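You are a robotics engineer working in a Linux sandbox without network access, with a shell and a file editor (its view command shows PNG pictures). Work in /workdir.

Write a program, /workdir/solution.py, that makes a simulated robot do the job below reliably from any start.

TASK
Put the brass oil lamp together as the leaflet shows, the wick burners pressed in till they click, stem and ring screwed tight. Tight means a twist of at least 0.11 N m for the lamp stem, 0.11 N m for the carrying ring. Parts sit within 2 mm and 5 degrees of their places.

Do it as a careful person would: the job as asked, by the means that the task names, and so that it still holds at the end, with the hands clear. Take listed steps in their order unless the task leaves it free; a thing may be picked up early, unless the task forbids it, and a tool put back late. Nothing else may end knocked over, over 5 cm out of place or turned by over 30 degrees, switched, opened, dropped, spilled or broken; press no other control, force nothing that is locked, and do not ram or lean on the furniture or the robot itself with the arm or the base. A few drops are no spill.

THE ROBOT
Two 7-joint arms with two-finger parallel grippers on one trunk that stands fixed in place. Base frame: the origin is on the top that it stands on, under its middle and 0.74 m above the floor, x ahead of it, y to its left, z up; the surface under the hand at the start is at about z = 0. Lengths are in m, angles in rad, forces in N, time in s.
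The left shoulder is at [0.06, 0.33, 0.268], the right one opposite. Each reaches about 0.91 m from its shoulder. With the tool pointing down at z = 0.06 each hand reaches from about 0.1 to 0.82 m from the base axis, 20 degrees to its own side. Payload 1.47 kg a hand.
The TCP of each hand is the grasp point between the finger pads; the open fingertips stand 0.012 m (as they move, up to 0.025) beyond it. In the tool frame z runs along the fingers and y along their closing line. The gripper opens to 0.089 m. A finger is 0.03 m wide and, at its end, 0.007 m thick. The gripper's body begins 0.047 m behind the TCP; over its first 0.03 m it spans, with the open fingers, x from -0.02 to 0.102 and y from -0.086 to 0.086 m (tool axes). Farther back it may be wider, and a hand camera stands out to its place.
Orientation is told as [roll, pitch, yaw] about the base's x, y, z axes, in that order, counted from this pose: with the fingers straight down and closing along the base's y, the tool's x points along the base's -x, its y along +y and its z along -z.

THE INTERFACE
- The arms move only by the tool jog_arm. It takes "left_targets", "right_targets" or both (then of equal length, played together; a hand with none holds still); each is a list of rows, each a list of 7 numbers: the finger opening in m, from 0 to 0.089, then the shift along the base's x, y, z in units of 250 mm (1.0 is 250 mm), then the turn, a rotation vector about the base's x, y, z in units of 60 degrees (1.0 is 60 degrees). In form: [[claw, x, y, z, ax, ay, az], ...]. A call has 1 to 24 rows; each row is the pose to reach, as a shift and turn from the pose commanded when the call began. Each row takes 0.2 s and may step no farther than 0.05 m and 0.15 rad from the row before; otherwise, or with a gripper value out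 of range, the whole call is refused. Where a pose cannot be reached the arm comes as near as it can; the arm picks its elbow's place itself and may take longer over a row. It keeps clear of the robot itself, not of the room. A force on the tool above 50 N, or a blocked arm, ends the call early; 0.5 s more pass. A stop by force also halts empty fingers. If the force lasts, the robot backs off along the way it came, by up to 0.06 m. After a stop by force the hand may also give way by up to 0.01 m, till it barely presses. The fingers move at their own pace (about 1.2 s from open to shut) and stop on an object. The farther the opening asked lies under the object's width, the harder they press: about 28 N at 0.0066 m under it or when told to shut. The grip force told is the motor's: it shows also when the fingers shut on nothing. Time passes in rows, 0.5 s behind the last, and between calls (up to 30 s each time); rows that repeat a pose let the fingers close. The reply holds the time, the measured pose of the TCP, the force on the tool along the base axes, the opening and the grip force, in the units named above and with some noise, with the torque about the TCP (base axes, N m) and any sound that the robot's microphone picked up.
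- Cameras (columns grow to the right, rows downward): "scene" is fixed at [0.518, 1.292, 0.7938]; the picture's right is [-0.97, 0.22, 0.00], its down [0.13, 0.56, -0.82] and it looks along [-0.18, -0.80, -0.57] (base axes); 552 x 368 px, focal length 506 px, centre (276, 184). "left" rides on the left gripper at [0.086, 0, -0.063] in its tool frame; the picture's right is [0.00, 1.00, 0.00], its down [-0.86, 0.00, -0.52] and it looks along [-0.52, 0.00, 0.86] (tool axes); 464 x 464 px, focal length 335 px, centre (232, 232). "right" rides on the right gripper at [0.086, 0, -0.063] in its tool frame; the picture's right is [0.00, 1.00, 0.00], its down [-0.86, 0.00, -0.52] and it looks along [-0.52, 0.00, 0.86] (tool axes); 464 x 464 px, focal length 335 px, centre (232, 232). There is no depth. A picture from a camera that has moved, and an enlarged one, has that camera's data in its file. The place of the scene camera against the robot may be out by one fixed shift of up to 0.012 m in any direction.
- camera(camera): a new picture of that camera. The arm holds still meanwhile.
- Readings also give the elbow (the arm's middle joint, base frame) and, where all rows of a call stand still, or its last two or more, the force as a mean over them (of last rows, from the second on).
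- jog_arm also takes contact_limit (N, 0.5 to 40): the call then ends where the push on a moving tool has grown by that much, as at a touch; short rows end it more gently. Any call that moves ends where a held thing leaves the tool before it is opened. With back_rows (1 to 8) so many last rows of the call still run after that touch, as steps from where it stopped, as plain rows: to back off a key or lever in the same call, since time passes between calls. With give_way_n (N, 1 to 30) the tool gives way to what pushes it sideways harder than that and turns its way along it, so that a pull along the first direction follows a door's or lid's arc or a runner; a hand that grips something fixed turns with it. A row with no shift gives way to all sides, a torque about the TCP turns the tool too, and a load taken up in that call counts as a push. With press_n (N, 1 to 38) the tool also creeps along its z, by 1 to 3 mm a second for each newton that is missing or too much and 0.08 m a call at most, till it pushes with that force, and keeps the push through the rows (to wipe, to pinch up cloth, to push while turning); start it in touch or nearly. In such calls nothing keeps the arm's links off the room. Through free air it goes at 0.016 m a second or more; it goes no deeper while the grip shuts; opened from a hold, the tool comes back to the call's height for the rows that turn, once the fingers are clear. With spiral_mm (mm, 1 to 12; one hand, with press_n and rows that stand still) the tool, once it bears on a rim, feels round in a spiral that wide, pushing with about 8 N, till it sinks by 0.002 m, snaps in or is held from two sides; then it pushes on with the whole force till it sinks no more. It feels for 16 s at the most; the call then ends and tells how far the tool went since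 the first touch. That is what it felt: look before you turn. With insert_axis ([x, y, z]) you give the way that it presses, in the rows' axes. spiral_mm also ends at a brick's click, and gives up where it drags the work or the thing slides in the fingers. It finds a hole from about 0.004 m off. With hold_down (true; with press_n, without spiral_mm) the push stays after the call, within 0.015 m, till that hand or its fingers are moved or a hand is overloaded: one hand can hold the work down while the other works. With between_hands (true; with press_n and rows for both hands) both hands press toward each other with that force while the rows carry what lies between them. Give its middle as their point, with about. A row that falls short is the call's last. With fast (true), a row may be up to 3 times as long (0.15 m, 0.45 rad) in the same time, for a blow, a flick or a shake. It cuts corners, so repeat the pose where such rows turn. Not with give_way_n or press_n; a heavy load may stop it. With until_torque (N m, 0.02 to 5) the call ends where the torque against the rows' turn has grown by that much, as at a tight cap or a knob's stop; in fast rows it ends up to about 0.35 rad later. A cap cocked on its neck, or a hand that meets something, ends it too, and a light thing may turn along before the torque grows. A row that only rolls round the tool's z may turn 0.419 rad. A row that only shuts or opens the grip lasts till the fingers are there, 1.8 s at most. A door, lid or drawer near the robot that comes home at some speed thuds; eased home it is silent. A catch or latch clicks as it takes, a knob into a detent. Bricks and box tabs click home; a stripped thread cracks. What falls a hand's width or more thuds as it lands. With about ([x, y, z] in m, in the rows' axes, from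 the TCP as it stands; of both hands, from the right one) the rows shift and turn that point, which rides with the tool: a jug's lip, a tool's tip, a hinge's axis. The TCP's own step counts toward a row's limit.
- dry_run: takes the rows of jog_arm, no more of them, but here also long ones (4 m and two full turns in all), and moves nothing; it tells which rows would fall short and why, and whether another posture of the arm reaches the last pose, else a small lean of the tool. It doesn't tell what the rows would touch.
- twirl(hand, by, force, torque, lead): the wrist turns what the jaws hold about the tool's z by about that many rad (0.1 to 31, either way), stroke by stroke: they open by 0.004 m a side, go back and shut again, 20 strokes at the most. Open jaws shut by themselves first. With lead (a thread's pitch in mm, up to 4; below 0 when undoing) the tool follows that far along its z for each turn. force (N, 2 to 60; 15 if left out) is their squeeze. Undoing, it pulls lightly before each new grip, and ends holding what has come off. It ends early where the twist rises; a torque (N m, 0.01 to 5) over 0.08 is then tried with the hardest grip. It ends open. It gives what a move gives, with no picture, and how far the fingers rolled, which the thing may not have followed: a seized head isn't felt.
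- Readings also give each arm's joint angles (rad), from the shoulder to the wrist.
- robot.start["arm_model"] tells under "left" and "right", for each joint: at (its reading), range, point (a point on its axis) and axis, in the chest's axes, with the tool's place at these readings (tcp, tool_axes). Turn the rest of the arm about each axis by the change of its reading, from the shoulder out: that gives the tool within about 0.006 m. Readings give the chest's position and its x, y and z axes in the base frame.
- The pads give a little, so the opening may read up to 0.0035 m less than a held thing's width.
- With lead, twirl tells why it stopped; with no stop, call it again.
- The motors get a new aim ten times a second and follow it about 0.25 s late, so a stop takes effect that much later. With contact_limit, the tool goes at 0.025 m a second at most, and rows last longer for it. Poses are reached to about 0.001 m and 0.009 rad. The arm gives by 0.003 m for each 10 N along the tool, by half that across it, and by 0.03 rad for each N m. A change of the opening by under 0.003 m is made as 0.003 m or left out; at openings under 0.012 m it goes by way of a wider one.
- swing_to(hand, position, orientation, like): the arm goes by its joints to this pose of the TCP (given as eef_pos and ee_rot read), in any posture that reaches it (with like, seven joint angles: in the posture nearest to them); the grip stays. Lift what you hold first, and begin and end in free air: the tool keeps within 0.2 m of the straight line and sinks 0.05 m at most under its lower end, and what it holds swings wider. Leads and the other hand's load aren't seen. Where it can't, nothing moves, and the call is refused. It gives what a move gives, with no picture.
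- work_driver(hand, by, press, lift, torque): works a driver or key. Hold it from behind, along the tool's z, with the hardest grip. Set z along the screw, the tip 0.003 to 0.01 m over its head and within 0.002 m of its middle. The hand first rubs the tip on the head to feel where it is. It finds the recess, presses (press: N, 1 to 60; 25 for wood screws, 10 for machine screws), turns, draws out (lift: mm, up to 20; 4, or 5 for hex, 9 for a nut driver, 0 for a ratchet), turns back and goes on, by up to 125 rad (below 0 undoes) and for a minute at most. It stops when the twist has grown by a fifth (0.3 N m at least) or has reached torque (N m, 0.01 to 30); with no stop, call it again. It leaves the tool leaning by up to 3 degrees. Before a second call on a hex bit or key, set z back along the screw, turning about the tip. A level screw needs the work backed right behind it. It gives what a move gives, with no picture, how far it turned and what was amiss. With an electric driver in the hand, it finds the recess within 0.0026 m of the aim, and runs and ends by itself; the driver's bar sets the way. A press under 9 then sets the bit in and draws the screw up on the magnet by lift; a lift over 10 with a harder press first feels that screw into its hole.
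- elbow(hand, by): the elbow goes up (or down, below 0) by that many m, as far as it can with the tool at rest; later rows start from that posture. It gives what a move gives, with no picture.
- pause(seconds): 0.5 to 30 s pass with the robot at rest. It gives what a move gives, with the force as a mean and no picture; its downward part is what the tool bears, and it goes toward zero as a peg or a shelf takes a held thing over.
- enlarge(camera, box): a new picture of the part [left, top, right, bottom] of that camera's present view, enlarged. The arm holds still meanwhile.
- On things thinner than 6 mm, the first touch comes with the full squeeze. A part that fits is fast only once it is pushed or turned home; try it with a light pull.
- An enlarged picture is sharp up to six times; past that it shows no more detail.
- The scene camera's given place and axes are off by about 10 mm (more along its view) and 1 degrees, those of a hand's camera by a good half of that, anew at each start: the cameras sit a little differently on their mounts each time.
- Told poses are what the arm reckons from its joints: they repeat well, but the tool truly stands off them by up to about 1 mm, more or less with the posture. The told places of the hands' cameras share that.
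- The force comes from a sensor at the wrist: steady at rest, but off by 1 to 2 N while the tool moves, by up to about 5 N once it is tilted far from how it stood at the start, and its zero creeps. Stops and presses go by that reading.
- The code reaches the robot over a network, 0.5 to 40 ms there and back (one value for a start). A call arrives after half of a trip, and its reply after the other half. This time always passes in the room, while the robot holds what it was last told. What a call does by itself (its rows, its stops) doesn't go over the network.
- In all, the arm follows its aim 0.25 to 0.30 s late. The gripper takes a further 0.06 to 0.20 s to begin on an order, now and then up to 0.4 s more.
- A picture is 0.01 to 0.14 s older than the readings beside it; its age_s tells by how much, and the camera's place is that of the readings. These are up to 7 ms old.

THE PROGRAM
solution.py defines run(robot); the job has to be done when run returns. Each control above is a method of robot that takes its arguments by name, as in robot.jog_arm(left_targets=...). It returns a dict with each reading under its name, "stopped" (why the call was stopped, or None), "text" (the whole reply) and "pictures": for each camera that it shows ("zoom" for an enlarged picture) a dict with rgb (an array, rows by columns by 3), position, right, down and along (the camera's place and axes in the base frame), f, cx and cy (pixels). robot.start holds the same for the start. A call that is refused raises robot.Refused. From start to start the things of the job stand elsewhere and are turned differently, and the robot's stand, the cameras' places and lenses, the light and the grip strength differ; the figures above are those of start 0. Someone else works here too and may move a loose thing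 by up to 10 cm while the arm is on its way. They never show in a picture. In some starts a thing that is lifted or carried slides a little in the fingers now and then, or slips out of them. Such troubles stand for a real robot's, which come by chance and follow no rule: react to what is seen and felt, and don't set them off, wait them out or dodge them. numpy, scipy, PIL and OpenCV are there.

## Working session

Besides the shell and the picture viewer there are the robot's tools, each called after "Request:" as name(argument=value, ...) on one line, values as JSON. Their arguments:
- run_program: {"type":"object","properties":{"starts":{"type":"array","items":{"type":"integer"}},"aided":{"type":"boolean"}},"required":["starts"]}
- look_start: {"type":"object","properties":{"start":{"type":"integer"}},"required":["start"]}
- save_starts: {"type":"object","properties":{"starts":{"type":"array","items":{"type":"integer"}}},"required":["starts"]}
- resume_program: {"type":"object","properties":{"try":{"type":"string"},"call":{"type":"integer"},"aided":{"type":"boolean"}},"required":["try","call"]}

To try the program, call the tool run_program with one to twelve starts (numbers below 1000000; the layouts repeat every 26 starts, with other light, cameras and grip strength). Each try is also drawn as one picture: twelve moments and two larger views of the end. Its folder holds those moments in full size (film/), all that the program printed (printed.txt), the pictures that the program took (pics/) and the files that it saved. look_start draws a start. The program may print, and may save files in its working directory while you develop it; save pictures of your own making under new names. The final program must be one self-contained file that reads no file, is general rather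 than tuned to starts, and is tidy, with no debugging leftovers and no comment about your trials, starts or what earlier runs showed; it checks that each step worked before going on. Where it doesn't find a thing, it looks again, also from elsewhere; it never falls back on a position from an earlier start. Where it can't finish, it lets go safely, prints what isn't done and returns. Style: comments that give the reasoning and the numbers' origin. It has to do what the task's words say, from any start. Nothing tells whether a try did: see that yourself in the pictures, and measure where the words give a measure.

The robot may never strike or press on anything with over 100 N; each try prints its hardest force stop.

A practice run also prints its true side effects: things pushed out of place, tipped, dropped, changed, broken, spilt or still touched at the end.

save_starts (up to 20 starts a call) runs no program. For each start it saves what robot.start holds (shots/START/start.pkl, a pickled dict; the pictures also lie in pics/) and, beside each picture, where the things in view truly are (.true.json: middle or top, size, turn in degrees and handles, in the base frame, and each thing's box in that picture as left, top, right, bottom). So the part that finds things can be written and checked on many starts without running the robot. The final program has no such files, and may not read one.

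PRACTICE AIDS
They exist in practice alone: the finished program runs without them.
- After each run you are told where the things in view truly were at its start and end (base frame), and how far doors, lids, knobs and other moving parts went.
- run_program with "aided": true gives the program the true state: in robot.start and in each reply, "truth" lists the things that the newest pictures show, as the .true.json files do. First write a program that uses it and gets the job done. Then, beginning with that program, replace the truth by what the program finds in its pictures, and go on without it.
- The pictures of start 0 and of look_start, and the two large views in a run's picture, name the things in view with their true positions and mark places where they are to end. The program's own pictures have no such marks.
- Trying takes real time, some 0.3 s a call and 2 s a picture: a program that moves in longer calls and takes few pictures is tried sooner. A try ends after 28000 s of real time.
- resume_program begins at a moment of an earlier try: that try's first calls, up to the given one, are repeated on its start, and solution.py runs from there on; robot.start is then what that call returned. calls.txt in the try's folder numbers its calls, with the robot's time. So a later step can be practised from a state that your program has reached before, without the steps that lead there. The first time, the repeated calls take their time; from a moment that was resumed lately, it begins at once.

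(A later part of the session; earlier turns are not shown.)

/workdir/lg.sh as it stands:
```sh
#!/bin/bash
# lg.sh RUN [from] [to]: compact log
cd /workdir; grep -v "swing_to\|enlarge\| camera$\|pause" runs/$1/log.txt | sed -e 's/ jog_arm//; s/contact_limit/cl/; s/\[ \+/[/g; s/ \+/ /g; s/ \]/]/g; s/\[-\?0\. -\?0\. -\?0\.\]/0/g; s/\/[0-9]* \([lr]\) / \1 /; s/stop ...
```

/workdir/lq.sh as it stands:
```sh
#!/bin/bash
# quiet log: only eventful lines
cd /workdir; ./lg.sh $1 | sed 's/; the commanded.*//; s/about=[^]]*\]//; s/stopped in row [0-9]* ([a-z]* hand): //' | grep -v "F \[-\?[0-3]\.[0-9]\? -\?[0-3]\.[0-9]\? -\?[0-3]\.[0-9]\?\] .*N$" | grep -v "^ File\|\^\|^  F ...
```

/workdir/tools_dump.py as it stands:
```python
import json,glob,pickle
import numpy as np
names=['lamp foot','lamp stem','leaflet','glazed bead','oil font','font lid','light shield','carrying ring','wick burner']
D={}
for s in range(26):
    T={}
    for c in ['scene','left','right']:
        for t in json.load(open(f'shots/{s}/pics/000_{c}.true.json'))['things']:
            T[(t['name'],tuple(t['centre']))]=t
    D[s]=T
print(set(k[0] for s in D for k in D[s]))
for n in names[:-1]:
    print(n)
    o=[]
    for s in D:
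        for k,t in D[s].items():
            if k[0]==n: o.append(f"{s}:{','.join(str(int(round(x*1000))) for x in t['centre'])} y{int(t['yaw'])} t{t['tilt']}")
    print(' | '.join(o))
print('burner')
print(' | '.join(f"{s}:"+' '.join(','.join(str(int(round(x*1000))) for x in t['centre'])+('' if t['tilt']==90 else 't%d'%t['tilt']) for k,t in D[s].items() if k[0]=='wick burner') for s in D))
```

View /tmp/m.png

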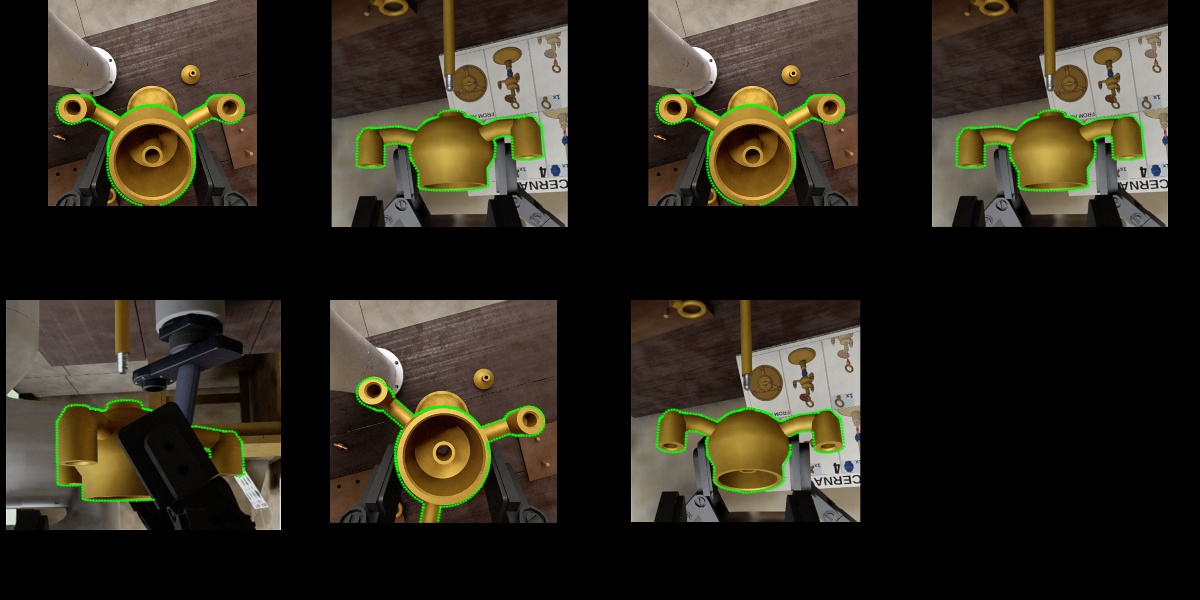

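```bash
cd /workdir && ./lg.sh 023_start2 | sed -n '/before ring/,/is not on its place/p' | cut -c1-165 | tail -48; ./lq.sh 023_start2 | grep -B4 ">> stem\|>> lid" | cut -c1-150
```

```text
#710 t1174 l 2x w0.000 0 0 -> [281.4 -65.3 301.8] F [-0.7 0.6 -0.7] M [-0.02 -0.05 0.04] w8.0/28N
#711 t1180 l 24x w0.000 [-0. -0. -0.4] [-0. -0. -134.4] until_torque=0.08 -> [282.5 -63.9 301.5] F [1.1 2.5 -0.5] M [-0.04 -0.05 0.06] w8.0/28N
#712 t1182 l 8x w0.000 [-0. -0. -0.1] [-0. -0. -44.8] until_torque=0.08 -> [282.9 -64.5 301.2] F [1.3 2.1 -0.7] M [-0.01 -0.05 0.05] w8.0/28N
#713 t1184 l 2x w0.056 0 0 -> [281.3 -64.9 301.5] F [-0.2 0.1 -0.7] M [-0.02 -0.03 0.04] w56.0/0N
#714 t1186 l 8x w0.056 0 [0. 0. 180.] -> [281.4 -65.2 301.5] F [-0.3 0. -0.6] M [-0.01 -0.04 0.02] w56.0/0N
#715 t1188 l 2x w0.000 0 0 -> [281.3 -65.4 301.4] F [-0.5 0.1 -0.7] M [-0.02 -0.06 0.04] w8.0/27N
#716 t1193 l 24x w0.000 [-0. -0. -0.4] [-0. -0. -134.5] until_torque=0.08 -> [282.2 -63.9 300.9] F [1.2 2.1 -0.5] M [-0.02 -0.03 0.05] w8.0/27N
#717 t1195 l 8x w0.000 [-0. -0. -0.1] [-0. -0. -44.8] until_torque=0.08 -> [283. -64.6 300.8] F [1.7 2.2 -0.5] M [-0.01 -0.04 0.02] w8.0/28N
#718 t1197 l 2x w0.056 0 0 -> [281.5 -64.8 300.9] F [-0.3 -0.1 -0.7] M [-0.01 -0.03 0.03] w56.4/0N
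#719 t1199 l 8x w0.056 0 [0. 0. 180.] -> [281.6 -65.3 301.2] F [-0.5 -0.2 -0.5] M [0.01 -0.06 0.03] w56.4/0N
#720 t1200 l 2x w0.000 0 0 -> [281.8 -65.1 300.9] F [-0.6 0.1 -0.9] M [0. -0.06 0.04] w8.0/28N
#721 t1206 l 24x w0.000 [-0. -0. -0.4] [-0. -0. -134.7] until_torque=0.08 -> [282.1 -64.2 300.8] F [0.9 2.4 -0.3] M [0. -0.07 0.04] w8.0/28N
#722 t1208 l 8x w0.000 [-0. -0. -0.1] [-0. -0. -44.9] until_torque=0.08 -> [282.5 -64.5 300.7] F [0.9 2.2 -0.5] M [-0.01 -0.04 0.05] w8.0/28N
#723 t1210 l 2x w0.056 0 0 -> [281.3 -65.1 300.7] F [-0.5 -0.1 -0.7] M [0.01 -0.06 0.02] w56.4/0N
#724 t1212 l 8x w0.056 0 [0. 0. 180.] -> [281.8 -65. 301.] F [-0.5 0.1 -0.8] M [-0.02 -0.08 0.02] w56.4/0N
#725 t1214 l 2x w0.000 0 0 -> [281.8 -64.9 300.5] F [-0.2 -0.3 -0.7] M [-0.02 -0.06 0.] w8.0/28N
#726 t1222 l 24x w0.000 [-0. -0. -0.4] [-0. -0. -134.8] until_torque=0.08 -> [282.2 -64.7 300.1] F [0.7 2.7 -0.4] M [-0.02 -0.08 0.05] w8.0/28N
#727 t1224 l 8x w0.000 [-0. -0. -0.1] [-0. -0. -44.9] until_torque=0.08 -> [282.2 -64.8 300.1] F [0.6 2.4 -0.5] M [-0.02 -0.08 0.04] w8.0/27N
#728 t1225 l 2x w0.056 0 0 -> [281.3 -64.8 299.8] F [-0.5 0.1 -0.7] M [-0.02 -0.06 0.03] w55.6/0N
#729 t1227 l 8x w0.056 0 [0. 0. 180.] -> [281.6 -65.3 299.9] F [-0.8 0. -0.6] M [-0.02 -0.1 0.05] w55.6/0N
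#730 t1229 l 2x w0.000 0 0 -> [281.8 -65. 300.] F [-0.8 0.5 -0.7] M [-0.05 -0.08 0.03] w8.0/28N
#731 t1235 l 24x w0.000 [-0. -0. -0.4] [-0. -0. -134.7] until_torque=0.08 -> [282.1 -64.4 299.4] F [0.9 3.1 -0.1] M [0.19 -0.12 0.05] w8.0/28N
#732 t1237 l 8x w0.000 [-0. -0. -0.1] [-0. -0. -44.9] until_torque=0.08 -> [282.3 -64.7 299.2] F [1.6 3.2 -0.5] M [-0.01 -0.04 0.04] w8.0/28N
#733 t1239 l 2x w0.056 0 0 -> [281.5 -65.4 299.2] F [-0.6 0.2 -0.8] M [-0.05 -0.07 0.03] w55.6/0N
#734 t1241 l 8x w0.056 0 [0. 0. 180.] -> [281.2 -65.7 299.6] F [-0.6 0.2 -0.7] M [-0.03 -0.08 0.02] w55.6/0N
#735 t1243 l 2x w0.000 0 0 -> [281.1 -65.3 299.3] F [-0.4 -0.1 -0.6] M [-0.01 -0.09 0.02] w8.0/28N
#736 t1250 l 24x w0.000 [-0. -0. -0.4] [-0. -0. -135.] until_torque=0.08 -> [282.4 -63.8 299.1] F [0.7 3.1 -0.2] M [-0.05 -0.05 0.05] w8.0/28N
#737 t1252 l 8x w0.000 [-0. -0. -0.1] [-0. -0. -45.] until_torque=0.08 -> [283.2 -64.3 299.] F [0. 1.3 -0.4] M [-0.06 -0.06 -0.07] w8.0/28N stopped in row 8 (left ha
#738 t1254 l 2x w0.020 0 0 -> [283.2 -64.3 298.9] F [-0.6 0.2 -0.6] M [-0.03 -0.09 0.02] w20.4/0N
#740 t1256 l 2x w0.000 0 0 -> [283.1 -64.2 298.9] F [-0.9 0.4 -0.6] M [-0.04 -0.1 0.02] w8.0/28N
#741 t1257 l 1x w0.000 [-0. -0. -2.] 0 -> [283.2 -64.3 298.9] F [-1.1 1.1 2.8] M [0.04 -0.02 0.02] w8.0/27N
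#742 t1258 l 2x w0.000 0 [-0. -0. -3.] about=[-0.001 -0. -0.] -> [283.2 -64.4 298.9] F [-1.5 1.4 2.8] M [0.01 -0.04 0.15] w8.0/28N
#744 t1260 l 2x w0.000 0 [-0. -0. -3.] about=[-0.001 -0. -0.] -> [283.3 -64.4 298.8] F [-1.4 1.4 2.8] M [0.02 -0.02 0.18] w8.0/28N
#746 t1261 l 1x w0.000 0 [-0. -0. -1.5] about=[-0.001 -0. -0.] -> [283.3 -64.5 298.8] F [-1.6 1.4 3.1] M [0.05 -0.05 0.2] w8.0/28N
#748 t1263 l 1x w0.000 0 [-0. -0. -1.5] about=[-0.001 -0. -0.] -> [283.3 -64.5 298.8] F [-1.5 1.4 3.] M [0.05 -0.04 0.2] w8.0/28N
#750 t1265 l 1x w0.000 0 [-0. -0. -1.5] about=[-0.001 -0. -0.] -> [283.3 -64.5 298.8] F [-1.6 1.4 2.8] M [0.04 -0.05 0.21] w8.0/28N
#752 t1267 l 1x w0.000 0 [-0. -0. -1.5] about=[-0.001 -0. -0.] -> [283.3 -64.5 298.8] F [-1.4 1.3 3.] M [0.05 -0.01 0.23] w8.0/27N
#754 t1268 l 1x w0.000 0 [-0. -0. -1.5] about=[-0.001 -0. -0.] -> [283.3 -64.5 298.8] F [-1.8 1.2 2.9] M [0.06 -0.06 0.23] w8.0/28N
#756 t1270 l 1x w0.000 0 [-0. -0. -1.5] about=[-0.001 -0. -0.] -> [283.3 -64.6 298.8] F [-1.7 1.3 3.] M [0.04 -0.06 0.23] w8.0/28N
#758 t1272 l 1x w0.000 0 [-0. -0. -1.5] about=[-0.001 -0. -0.] -> [283.3 -64.6 298.8] F [-1.6 1.3 2.8] M [0.04 -0.02 0.23] w8.0/28N
#760 t1274 l 1x w0.000 0 [-0. -0. -1.5] about=[-0.001 -0. -0.] -> [283.3 -64.6 298.8] F [-1.9 1.4 2.9] M [0.03 -0.07 0.23] w8.0/28N
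#762 t1275 l 1x w0.000 0 [-0. -0. -1.5] about=[-0.001 -0. -0.] -> [283.7 -64.5 298.8] F [-1.7 1. 2.9] M [0.07 -0.06 0.5] w8.0/28N
#764 t1278 l 2x w0.022 0 0 -> [283.1 -65. 296.8] F [-0.8 0.1 -0.5] M [-0.03 -0.09 0.03] w22.4/0N
#765 t1279 l 5x w0.022 [0.1 0.1 50.] 0 -> [283.5 -64.5 346.8] F [-0.8 0. -0.8] M [0. -0.11 0.02] w22.4/0N
  F70 lamp stem q0.91 [0.91] [282.6 -64.5 40.3] lean0.0 yaw62.4 moved [0.8 0.1 0.4] 0 [0s]
  F71 carrying ring q0.99 [0.97 1.] [283.2 -64.9 235.4] lean0.1 yaw-167.0 moved [1.3 -0.2 -0.8] [-0.1 -0.1 -0.9] [0s]
 :: measure [283.2 -65. 235.2] lean0.2 yaw-167.0 lamp [283.7 -70. 39.8] lean0.0 yaw62.4 [4s]
>> ring: the carrying ring is not on its place
 :: inspect 4.8 mm high [2s]
#142 t247 l 11x w0.000 [-0. -0. -0.6] [-0. -0. -179.4] until_torque=0.08 -> [283.1 -64.4 234.4] F [-0.9 0.1 -0.1] M [0.04 -0.05 0.04] w8.0/28N the tor
 :: measure [282.7 -66. 41.8] lean0.1 yaw86.6 lamp [282.8 -66.2 -0.] lean0.0 yaw-0.9 [3s]
 :: inspect 1.8 mm high [3s]
>> stem: the lamp stem is not screwed down
--
#535 t908 r 20x w0.006 [-0. -0. -20.] 0 cl=3 -> [282.4 -65.5 277.4] F [-0.4 -0.1 -0.3] M [-0.04 -0.02 0.01] w16.0/24N CONTACT
#539 t916 r 8x w0.006 [-0. -0. -6.2] 0 cl=2.5 -> [282.7 -65.4 207.2] F [-1. 0.1 0.7] M [-0.07 -0.14 0.01] w16.0/24N CONTACT
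 :: measure [282.4 -65.1 157.7] lean0.4 yaw164.0 lamp [282.3 -65.4 39.8] lean0.0 yaw62.4 [4s]
 :: inspect -4.3 mm high [4s]
>> lid: the font lid does not sit right
```

View /workdir/runs/023_start2/film.png

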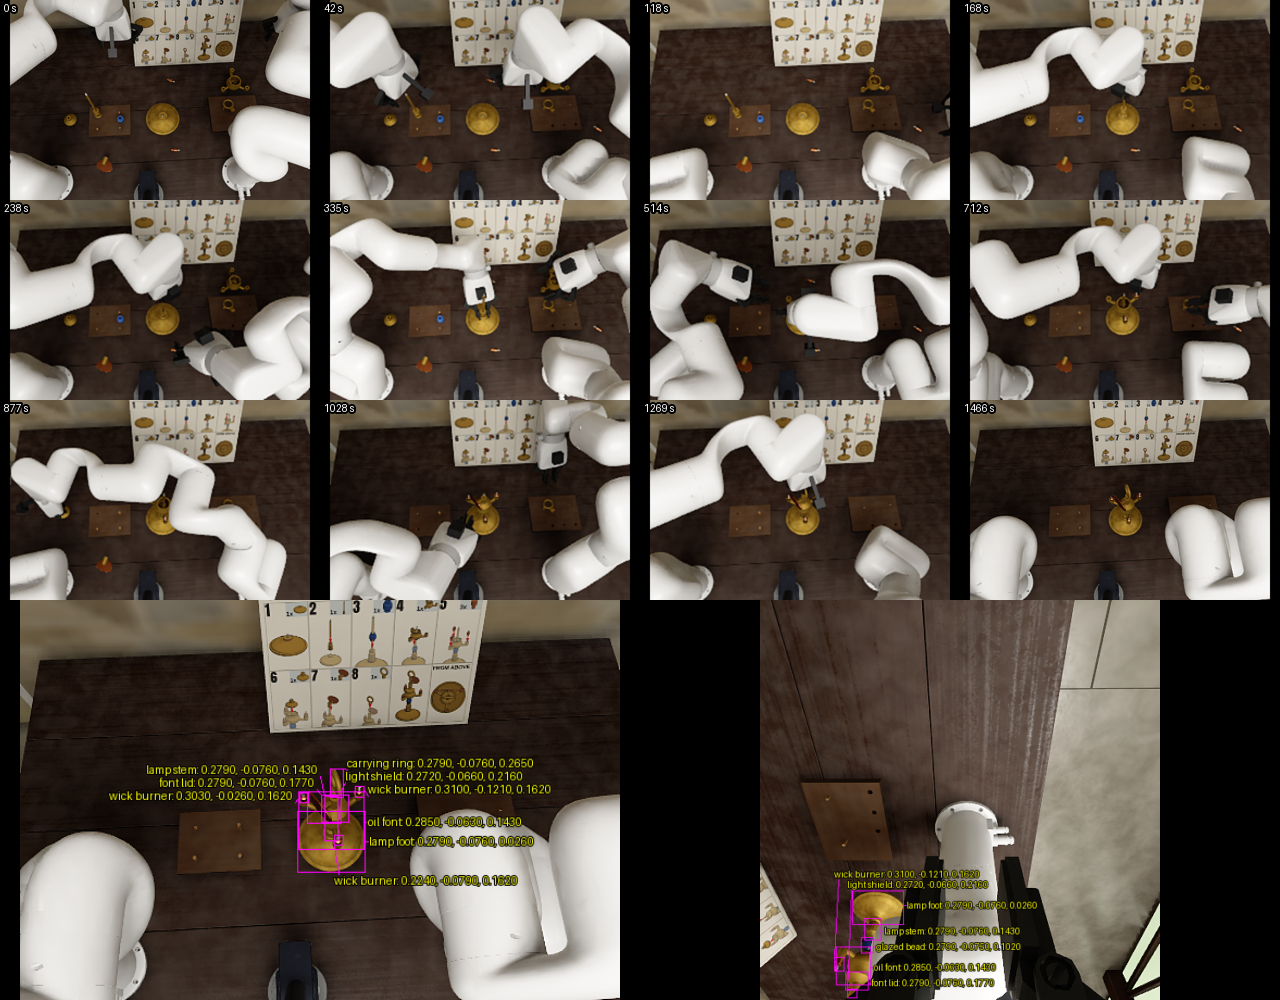

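```bash
cd /workdir && for s in 5 16 14; do echo == $s; ./lq.sh 023_start$s | grep -B7 -m1 ">> .*\(no way to take\|no hand gets\)" | cut -c1-150; done; ./lq.sh 023_start16 | grep "recognise ring" | tail -1;  ./lq.sh 023_start5 | grep "recognise burner 2" | tail -1; echo == 12; ./lq.sh 023_start12 | grep "burner 3" | grep -v plan_tr | head -12 | cut -c1-150; echo == 15; ./lq.sh 023_start15 | sed -n '/before bead/,$p' | grep -v "^#" | head -40 | cut -c1-130; python3 tools_dump.py 2>/dev/null | grep -A14 "^12\b\|start 12\b" | grep burner
```

```text
== 5
 :: plan_transfer burner 2 NONE [1s]
 :: plan_transfer burner 2 NONE [1s]
 :: plan_transfer burner 2 NONE [0s]
 :: plan_transfer burner 2 NONE [0s]
 :: plan_transfer burner 2 NONE [1s]
 :: plan_transfer burner 2 NONE [1s]
 :: plan_transfer burner 2 NONE [1s]
>> burner 2: there is no way to take the wick burner
== 16
 :: plan_transfer ring NONE [1s]
 :: plan_transfer ring NONE [1s]
 :: plan_transfer ring NONE [1s]
 :: plan_transfer ring NONE [1s]
 :: plan_transfer ring NONE [1s]
 :: plan_transfer ring NONE [1s]
 :: plan_transfer ring NONE [1s]
>> ring: there is no way to take the carrying ring
== 14
#339 t605 l 3x w0.009 [-0. -0. -1.5] 0 -> [315. 263.6 190.3] F [-5.1 1.9 18.1] M [-0.02 0.26 -0.03] w10.5/1N heard: snap stops so far: 3, the hardest 
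 :: measure [313.5 264.2 144.9] lean1.0 yaw99.6 lamp [366.9 250.5 118.2] lean0.6 yaw15.7 [4s]
 :: inspect 0.3 mm high [4s]
CHECKPOINT before burner 2 346
 :: recognise burner 2 q0.93 [1. 0.87] [251.8 230.8 7.] lean90.0 yaw152.2 [0s]
 :: plan_transfer burner 2 c3.1 r w14 pitch -0>-90 roll -0 [12. 21.] [4s]
 :: measure [377. 199.1 173.2] lean40.7 yaw-23.1 lamp [367. 249.4 118.2] lean0.5 yaw15.7 [3s]
>> burner 2: no hand gets there
 :: recognise ring q0.95 [1. 0.9] [189.4 -425.4 9.] lean95.1 yaw175.0 [0s]
 :: recognise burner 2 q0.93 [0.98 0.89] [329.9 156. 7.] lean90.0 yaw-2.1 [0s]
== 12
CHECKPOINT before burner 3 668
>> burner 3: the wick burner was not found
 :: recognise burner 3 q1.00 [1. 1.] [253.7 441.6 22.7] lean137.3 yaw2.5 [4s]
>> burner 3: the wick burner is no longer where it was
 :: recognise burner 3 q0.00 [] [253.7 441.6 22.7] lean137.3 yaw2.5 [4s]
 :: recognise burner 3 q0.00 [0.] [253.7 441.6 22.7] lean137.3 yaw2.5 [4s]
>> burner 3: the wick burner was not found
>> burner 3: the wick burner was not found
>> burner 3: the wick burner was not found
>> burner 3: the wick burner was not found
>> burner 3: the wick burner was not found
>> burner 3: the wick burner was not found
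== 15
CHECKPOINT before bead 209
 :: recognise bead q1.00 [1. 0.99] [275.9 379.2 10.] lean0.0 yaw-155.0 [0s]
 :: plan_transfer bead c1.2 l w26 pitch -37>-38 roll -0 [5. 18.] [3s]
>> bead: the right arm was stopped: stopped (left hand): the arm was blocked
CHECKPOINT freed 239
 :: measure [289.5 204.1 259.1] lean12.2 yaw79.0 lamp [286.6 198.8 40.3] lean0.0 yaw-144.5 [5s]
 :: measure [280.5 190.6 264.6] lean11.2 yaw78.1 lamp [285.1 195.8 40.3] lean0.0 yaw-144.5 [3s]
>> bead: the glazed bead is not as expected
CHECKPOINT freed 277
>> bead: there is no place to look from
CHECKPOINT freed 277
 :: measure [284.7 196.4 265.7] lean0.4 yaw89.4 lamp [284.7 195.7 40.3] lean0.0 yaw-144.5 [2s]
 :: measure [284.6 195.2 86.7] lean1.0 yaw86.9 lamp [284.1 196.1 40.3] lean0.0 yaw-144.5 [4s]
 :: inspect 0.7 mm high [4s]
CHECKPOINT before font 312
 :: recognise font q0.94 [0.92 0.97] [353. -5. 16.] lean0.0 yaw80.1 [0s]
 :: plan_transfer font c1.1 l w58 pitch 30>30 roll 0 [9. 14.] [9s]
 :: measure [284.4 196.3 263.] lean0.4 yaw104.7 lamp [284.2 194.6 40.3] lean0.0 yaw-144.5 [3s]
 :: measure [283.8 195.6 117.7] lean0.3 yaw104.7 lamp [283.8 195.7 40.3] lean0.0 yaw-144.5 [4s]
 :: inspect -0.3 mm high [4s]
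CHECKPOINT before burner 1 354
 :: recognise burner 1 q0.90 [0.96 0.84] [150.2 29.8 7.] lean90.0 yaw34.4 [0s]
 :: plan_transfer burner 1 c3.1 r w14 pitch 0>90 roll -0 [-12. 21.] [6s]
 :: measure [270. 142. 173.6] lean0.5 yaw-7.4 lamp [283.8 196.1 117.7] lean0.1 yaw104.9 [2s]
 :: measure [270.2 142.6 146.5] lean0.9 yaw10.8 lamp [284.1 195.5 117.7] lean0.3 yaw105.1 [2s]
 :: inspect 1.5 mm high [2s]
CHECKPOINT freed 418
 :: measure [270.1 142.1 146.5] lean0.7 yaw50.6 lamp [283.9 195.1 117.7] lean0.4 yaw105.1 [5s]
 :: inspect 1.4 mm high [5s]
 :: measure [269.2 143.2 146.] lean0.7 yaw111.5 lamp [282.8 196.1 117.7] lean0.3 yaw105.2 [2s]
 :: inspect 1.2 mm high [2s]
 :: measure [269.5 143.2 144.1] lean2.2 yaw124.4 lamp [283.2 195.8 117.7] lean0.4 yaw105.2 [4s]
 :: inspect -0.3 mm high [4s]
CHECKPOINT before burner 2 446
 :: recognise burner 2 q0.94 [0.85 1.] [158.6 -132.1 7.] lean90.0 yaw-89.5 [0s]
 :: plan_transfer burner 2 c3.0 l w14 pitch 0>-90 roll -0 [12. 21.] [6s]
>> burner 2: there is no place to look from
CHECKPOINT freed 475
>> burner 2: there is no place to look from
CHECKPOINT freed 478
```

```bash
cd /workdir && cat src/60_picture.py
```

```text
# ---------------------------------------------------------------- pictures

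def ramp(x, low, high):
    return np.clip((x - low) / (high - low), 0, 1)


def chroma(rgb):
    """Log ratios red to green and green to blue, which do not depend on the exposure."""
    logs = np.log(rgb + 12.0)      # the offset keeps the grain of dark places small
    return logs[..., 0] - logs[..., 1], logs[..., 1] - logs[..., 2]


def sample(image, uv, outside=0):
    flat = np.clip(uv, -5, 5000).astype(np.float32).reshape(-1, 2)
    padded = np.vstack([flat, np.zeros((1000 - len(flat) % 1000, 2), np.float32)]).reshape(-1, 1000, 2)
    values = cv2.remap(image, padded, None, cv2.INTER_LINEAR, borderValue=outside)
    return values.reshape(-1, *image.shape[2:])[:len(flat)].reshape(uv.shape[:-1] + image.shape[2:])


def fill_hull(canvas, uv, value):
    hull = cv2.convexHull(np.clip(uv, -2e4, 2e4).astype(np.float32))
    cv2.fillConvexPoly(canvas, np.round(hull * 16).astype(np.int32), value, shift=4)


class Picture:
    """One picture of a hand camera, with a 0..1 map for each material."""

    def __init__(self, data, arm):
        self.rgb = cv2.GaussianBlur(np.asarray(data["rgb"], np.float32), (0, 0), 0.7)
        self.f, self.centre = data["f"], np.array([data["cx"], data["cy"]]) - 0.5
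        self.told = frame(rot(rotvec(np.c_[data["right"], data["down"], data["along"]])), data["position"])
        self.arm, self._mount, self._camera = arm, None, None
        self.cover = np.full(self.rgb.shape[:2], 9, np.float32)     # depth of what blocks the view
        for ball in np.vstack([POST] + [a.body()[:len(ARM_BALLS)] for a in (arm, arm.other)]):
            self.block(ball[:3] + 0.9 * ball[3] * unit(grid(*[(-1, -0.3, 0.3, 1)] * 3)))
        for _, corners in POST_BASE:
            self.block(corners)
        self.block_boxes(arm.pose, hand_boxes(arm.width)[:8])
        self.block_boxes(arm.other.pose, hand_boxes(arm.other.width))
        self.classify()

    def classify(self):
        """Thresholds lie between the clusters in (red/green, green/blue): table (0.19, 0.12),
        boards (0.33, 0.27), brass (0.25, above 0.5), copper (above 0.5, alike), bead (below 0)."""
        rgb = self.rgb * self.arm.white
        red, yellow = chroma(rgb)
        wood = (red > 0.11) & (red < 0.45) & (yellow < red + 0.02) & (self.cover > 5)
        shade = np.median(rgb[..., 1][wood]) + 5 if wood.mean() > 0.02 else 85
        r, g, b = np.moveaxis(rgb / min(shade, 100), -1, 0)
        brass = ramp(yellow - red, 0.08, 0.26) * ramp(yellow, 0.3, 0.48)
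        copper = np.maximum(ramp(red, 0.44, 0.56), ramp(r - g, 0.55, 0.8)) * (1 - brass)
        # Polished copper mirrors the lamps.  Unlike white paint, such a glaring patch has a warm rim.
        glare = ramp(r, 2.1, 2.45)
        patches = ndimage.label(cv2.dilate(glare, np.ones((5, 5))) > 0)[0]
        rim = np.bincount(patches.ravel(), ((g < 2.3) * (np.maximum(copper, brass) - 0.08)).ravel())
        glare *= rim[patches] > 0
        pale = ramp(b, 1.1, 1.5) * ramp(-red, -0.15, -0.09) * ramp(red, -0.12, -0.05)
        self.maps = {"brass": brass, "copper": np.maximum(copper, glare * (1 - brass)), "dull copper": copper,
                     "pale": pale, "steel": pale, "blue": ramp(-red - yellow, 0.05, 0.4),
                     "board": ramp(yellow, 0.15, 0.24) * ramp(red, 0.2, 0.27) * ramp(g, 0.75, 0.95),
                     "wood": ramp(red, 0.08, 0.14) * ramp(red - yellow, -0.06, 0)}
        self.maps = {name: m.astype(np.float32) for name, m in self.maps.items()}

    @property
    def camera(self):
        if self._mount is not self.arm.mount:
            self._mount = self.arm.mount
            self._camera = self.told @ frame(rot(self._mount[3:]), self._mount[:3])
        return self._camera

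    def project(self, points):
        local = (points - self.camera[:3, 3]) @ self.camera[:3, :3]
        depth = local[..., 2]
        return self.centre + self.f * local[..., :2] / np.maximum(depth, 0.004)[..., None], depth

    def block(self, corners, depth=None):
        """Notes a convex body that hides what lies behind it."""
        uv, depths = self.project(corners)
        if depths.max() > 0.02:
            mask = np.zeros(self.cover.shape, np.uint8)
            fill_hull(mask, uv[depths > 0.004], 1)
            np.minimum(self.cover, depth or depths.mean(), out=self.cover, where=mask > 0)

    def block_boxes(self, tool, boxes):
        """Fingers are close to what they hold, so their depth is worked out for each pixel."""
        view = inv(tool) @ self.camera
        for box in boxes:
            uv, depths = self.project(apply(tool, box_corners(box)))
            if depths.min() > 0.004:
                mask = np.zeros(self.cover.shape, np.uint8)
                fill_hull(mask, uv, 1)
                v, u = np.nonzero(mask)
                rays = np.c_[(np.c_[u, v] - self.centre) / self.f, np.ones(len(u))] @ view[:3, :3].T
                self.cover[v, u] = np.minimum(self.cover[v, u], box_entry(box, view[:3, 3], rays))

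    def sees(self, points):
        uv, depth = self.project(points)
        return (depth > 0.03) & (sample(self.cover, np.round(uv)) > depth)

    def shows(self, material, points):
        return sample(self.maps[material], self.project(points)[0])

    def project_pieces(self, pieces, T):
        cuts = np.cumsum([len(points) for _, points in pieces])[:-1]
        world = apply(T, np.vstack([points for _, points in pieces]))
        return np.split(self.project(world)[0], cuts), np.split(world, cuts)

    def outline(self, pieces, T, others=()):
        """Points on the model's outline: place in space, outward normal in the picture, colour.
        Left out are those that the other pieces hide, or back with the same colour."""
        uvs, worlds = self.project_pieces(pieces, T)
        low = np.maximum(np.min([uv.min(0) for uv in uvs], 0), 0) - 3
        span = (np.minimum(np.max([uv.max(0) for uv in uvs], 0), self.cover.shape[::-1]) + 3 - low).max()
        scale = 400 / max(span, 10)
        canvas = np.zeros((400, 400), np.uint8)
        points, normals, colours = [], [], []
        for (colour, _), uv, world in zip(pieces, uvs, worlds):
            uv = (uv - low) * scale
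            fill_hull(canvas, uv, 255)
            ring = cv2.convexHull(uv.astype(np.float32), returnPoints=False)[:, 0]
            ring = np.r_[ring, ring[0]]
            sides = np.diff(uv[ring], axis=0)
            along = np.r_[0, np.cumsum(norm(sides))]
            where = np.interp(np.arange(2, along[-1], max(6, scale, along[-1] / 400)), along, np.arange(len(ring)))
            side, share = where.astype(int), (where % 1)[:, None]
            points.append(world[ring[side]] + share * (world[ring[side + 1]] - world[ring[side]]))
            normals.append(unit(sides[side][:, ::-1] * [1, -1]))
            colours += [colour] * len(side)
        points, normals, colours = np.vstack(points), np.vstack(normals), np.array(colours, str)
        at, depth = self.project(points)
        beside = (at - low) * scale + 2.5 * normals
        # Steel mirrors its surroundings and has no colour to go by.
        keep = (sample(canvas, beside, 255) == 0) & self.sees(points) & (colours != "steel")
        if others:
            for (colour, _), uv, world in zip(others, *self.project_pieces(others, np.eye(4))):
                uv = (uv - low) * scale
                if (uv.max(0) > 0).all() and (uv.min(0) < 400).all():
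                    canvas[:] = 0
                    fill_hull(canvas, uv, 255)
                    behind = (colours != colour) & (self.project(world.mean(0))[1] > depth + 0.008)
                    keep &= behind | (sample(canvas, beside) == 0)
        return points[keep], normals[keep], colours[keep]

    def edges(self, pieces, T, reach, others=()):
        """Looks across the outline, within reach, for the place where each colour ends.
        Gives the points, their outward directions in space, the offsets (m) and how plain each is."""
        points, normals, colours = self.outline(pieces, T, others)
        if not len(points):
            return points, points, np.zeros(0), np.zeros(0)
        uv, depth = self.project(points)
        span = max(reach * self.f / np.median(depth), 2.0)
        step = max(span / 14, 0.7)
        n = int(span / step) + 5
        offsets = np.arange(-n, n + 1) * step
        lines = uv[:, None] + offsets[:, None] * normals[:, None]
        inside = np.zeros(lines.shape[:2])
        for colour in set(colours):
            inside[colours == colour] = sample(self.maps[colour], lines[colours == colour])
        across = np.array([1, 1, 1, 1, 0, -1, -1, -1, -1]) / 4
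        rgb = sample(self.rgb, lines)
        # Before a background of like colour, a sharp step in brightness still counts for a little.
        contrast = norm(ndimage.correlate1d(np.log(rgb + 12), across, axis=1))
        faint = 0.3 * ndimage.correlate1d(inside, across.clip(0), axis=1) * ramp(contrast, 0.2, 0.45)
        fall = np.maximum(ndimage.correlate1d(inside, across, axis=1), faint)
        slope = norm(np.gradient(rgb, axis=1))
        free = ndimage.minimum_filter1d(sample(self.cover, np.round(lines)), 5, axis=1) > depth[:, None] - 0.004
        merit = fall * np.sqrt(slope) * free * np.exp(-0.7 * (offsets / span) ** 2)
        k, rows = merit[:, 4:-4].argmax(1) + 4, np.arange(len(uv))
        plain = ramp((fall * free)[rows, k], 0.15, 0.5)
        k += slope[rows[:, None], k[:, None] + [-1, 0, 1]].argmax(1) - 1
        a, b, c = (slope[rows, k + i] for i in (-1, 0, 1))
        pixels = offsets[k] + step * np.clip(0.5 * (a - c) / np.minimum(a - 2 * b + c, -1e-6), -0.6, 0.6)
        local = np.c_[normals, -((uv - self.centre) * normals).sum(1) / self.f]
        found = points, local @ self.camera[:3, :3].T, pixels * depth / self.f, plain
        lit = rgb[:, n - 4:n + 5].max((1, 2)) > 30       # a shaded edge before a black finger tells nothing
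        return [column[free[:, n] & (lit | (plain > 0.5))] for column in found]


# ---------------------------------------------------------------- fitting models to pictures

def freedom(shift, turn, axes=np.eye(3)):
    """Stiffness that holds a fit to its first guess: spreads in mm and degrees along the axes."""
    spread = np.r_[np.broadcast_to(shift, 3) * MM, np.broadcast_to(turn, 3) * DEG]
    both = np.kron(np.eye(2), axes)
    return both @ np.diag(spread ** -2.0) @ both.T


ON_TABLE = freedom((20, 20, 0.05), (0.02, 0.02, 20))
ANYHOW = freedom(10, 15)
MOUNT_PRIOR = freedom(6, 0.6)       # as the robot's data sheet gives it
ARM_ERROR = 0.5 * MM                # spread of the tool's true place about the told one


class Fit:
    """A model whose pose is being fitted, among other pieces that stay where they are.
    quality is the share of its outline that lies on edges; spread is how uncertain the pivot's place
    is against that of the last model fitted with it."""

    def __init__(self, pieces, pose, stiffness, others=(), pivot=None):
        self.pieces, self.pose, self.stiffness, self.others = pieces, pose, stiffness, others
        self.pivot = np.vstack([points for _, points in pieces]).mean(0) if pivot is None else pivot
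        self.moved, self.quality, self.qualities, self.spread = np.zeros(6), 0.0, {}, np.inf


def refine(fits, pictures, reaches=(6, 5, 4, 3, 2, 1.4, 1, 0.7), calibrate=False, anchor=None):
    """Gauss-Newton on all outlines in all pictures, with edges sought within shrinking reaches (mm).
    Each picture may shift by the arm's error, except the anchor: the poses then come out as the arm
    in that posture reckons them.  With calibrate, the cameras' mounts are unknowns too."""
    mounts = 6 * len(fits)
    size = mounts + 12 + 4 * len(pictures)
    slips = np.zeros((len(pictures), 4))        # each picture's shift, and by how many pixels blur swells things
    arms = {p.arm.hand: p.arm for p in pictures}
    for reach in np.array(reaches) * MM:
        H, g = np.zeros((size, size)), np.zeros(size)

        def prior(at, stiffness, value):
            H[at:at + len(value), at:at + len(value)] += stiffness
            g[at:at + len(value)] -= stiffness @ value

        for i, hand in enumerate(HANDS):
            if calibrate and hand in arms:
                prior(mounts + 6 * i, MOUNT_PRIOR, arms[hand].mount)
            else:
                prior(mounts + 6 * i, 1e16 * np.eye(6), np.zeros(6))
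        for j, slip in enumerate(slips):
            spread = np.array([1e-6 if pictures[j] is anchor else ARM_ERROR] * 3 + [0.3])
            prior(mounts + 12 + 4 * j, np.diag(spread ** -2.0), slip)
        for i, fit in enumerate(fits):
            prior(6 * i, fit.stiffness, fit.moved)
            pivot = apply(fit.pose, fit.pivot)
            fit.qualities, counts = {}, []
            for j, picture in enumerate(pictures):
                if not picture.sees(apply(fit.pose, np.vstack([p[::6] for _, p in fit.pieces]))).any():
                    continue
                points, out, offset, plain = picture.edges(fit.pieces, shifted(fit.pose, slips[j, :3]), reach, fit.others)
                if len(points) < 12:
                    continue
                C = picture.camera
                pixel = norm(pivot - C[:3, 3]) / picture.f
                offset -= pixel * slips[j, 3]
                fit.qualities[picture] = np.mean((plain > 0.3) & (np.abs(offset) < max(0.6 * MM, pixel)))
                counts.append(len(points))
                J = np.c_[out, np.cross(points - pivot, out),
                          -out @ C[:3, :3], -np.cross(points - C[:3, 3], out) @ C[:3, :3], out, np.full(len(out), pixel)]
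                # Neighbouring points err alike, so a picture counts as 40 of them at most.
                weight = (plain / (1 + (offset / max(reach / 2.5, 0.7 * pixel)) ** 2) ** 2
                          * min(1, 40 / len(points)) / max(0.12 * MM, 0.3 * pixel) ** 2)
                m, s = mounts + 6 * HANDS.index(picture.arm.hand), mounts + 12 + 4 * j
                at = np.r_[6 * i:6 * i + 6, m:m + 6, s:s + 4]
                H[np.ix_(at, at)] += J.T @ (J * weight[:, None])
                g[at] += J.T @ (weight * offset)
            fit.quality = np.average(list(fit.qualities.values()), weights=counts) if counts else 0.0
        step = np.linalg.solve(H, g)
        for i, fit in enumerate(fits):
            d = step[6 * i:6 * i + 6]
            fit.pose = shifted(turned(fit.pose, d[3:], apply(fit.pose, fit.pivot)), d[:3])
            fit.moved = fit.moved + d
        for i, hand in enumerate(HANDS):
            if calibrate and hand in arms:
                arms[hand].mount = arms[hand].mount + step[mounts + 6 * i:mounts + 6 * i + 6]
        slips += step[mounts + 12:].reshape(-1, 4)
    for i, fit in enumerate(fits[:-1]):
        apart = np.eye(3, size, 6 * i) - np.eye(3, size, mounts - 6)
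        fit.spread = np.sqrt(np.linalg.eigvalsh(apart[:2] @ np.linalg.solve(H, apart[:2].T)).max())
    return fits[0]


def any_way_up(shape):
    """Directions all round the part, some 20 degrees apart, leaving out those that look alike."""
    ups = []
    for polar in np.arange(0, 181, 20 if shape.fold else 15) * DEG:
        count = max(1, round(16 * np.sin(polar) / shape.fold)) if shape.fold else 1
        for around in np.arange(count) * 2 * np.pi / (count * max(shape.fold, 1)):
            ups.append(np.sin(polar) * level(around - np.pi / 2) + np.cos(polar) * EZ)
    return ups


def resting_poses(shape, rests):
    """The ways the part may lie, each with its middle over the origin and its lowest point at z = 0."""
    for up in rests:
        upright = abs(up[2]) > 0.999
        for yaw in np.arange(0, 360 / (shape.fold or 360) if upright else 360, 15) * DEG:
            R = rot(EZ * yaw) @ rot(least_turn(up, EZ))
            yield frame(R, np.r_[-(R @ shape.middle)[:2], -(shape.corners @ R[2]).min()])


def match(shape, pictures, spot, radius, others, rests):
    """Coarse search round a spot on the table: slides the silhouette of each resting pose over the
    colour maps.  What the other parts explain doesn't count.  Gives (score, pose), best first."""
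    spot = np.r_[spot[:2], 0]
    cell = np.clip(shape.reach / 22, 1 * MM, 2.2 * MM)
    steps = np.arange(-radius, radius + 1e-9, cell)
    places = spot + grid(steps, steps, (0, 0.008, 0.016))        # on the table or up on a board
    half = int((shape.reach + 0.007) / cell)
    extent = half + int((1.4 * radius + 0.02 + (shape is STEM) * 0.1) / cell)
    colours = sorted({colour for colour, _ in shape.pieces})
    crops = []
    for picture in pictures:
        centre, depth = picture.project(spot + 0.02 * EZ)
        scale = max(depth, 0.03) / picture.f / cell
        uv = centre + grid(*[np.arange(-extent, extent + 1)] * 2)[:, ::-1].reshape(2 * extent + 1, -1, 2) / scale
        taken = np.zeros(uv.shape[:2], np.uint8)
        for _, piece in others:
            fill_hull(taken, (picture.project(piece)[0] - centre) * scale + extent, 1)
        usable = (sample(picture.cover, np.round(uv)) > depth) & (taken == 0)
        maps = {c: sample(cv2.GaussianBlur(picture.maps[c], (0, 0), 0.5 / scale), uv) for c in colours}
        own = np.max([m for c, m in maps.items() if c not in ("pale", "steel")], 0) * usable
        crops.append((picture, centre, scale, np.dstack([(1.5 * m - 0.5) * usable for m in maps.values()] + [-own])))
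    found = []
    for T in resting_poses(shape, rests):
        middle, score = apply(T, shape.middle), 0
        for picture, centre, scale, evidence in crops:
            origin = picture.project(spot + middle)[0]
            labels = np.zeros((2 * half + 1,) * 2, np.uint8)
            uvs, worlds = picture.project_pieces(shape.pieces, shifted(T, spot))
            for i in np.argsort([-norm(w.mean(0) - picture.told[:3, 3]) for w in worlds]):
                fill_hull(labels, (uvs[i] - origin) * scale + half, colours.index(shape.pieces[i][0]) + 1)
            band = (cv2.dilate(labels, np.ones((7, 7), np.uint8)) > 0) & (labels == 0)
            template = np.dstack([labels == i + 1 for i in range(len(colours))] + [band]).astype(np.float32)
            scores = cv2.matchTemplate(evidence, template, cv2.TM_CCORR) / max((labels > 0).sum(), 1)
            score = score + sample(scores, (picture.project(places + middle)[0] - centre) * scale + extent - half, -1)
        found.append((score.max() / len(crops), shifted(T, places[score.argmax()])))
    return sorted(found, key=lambda f: -f[0])
```

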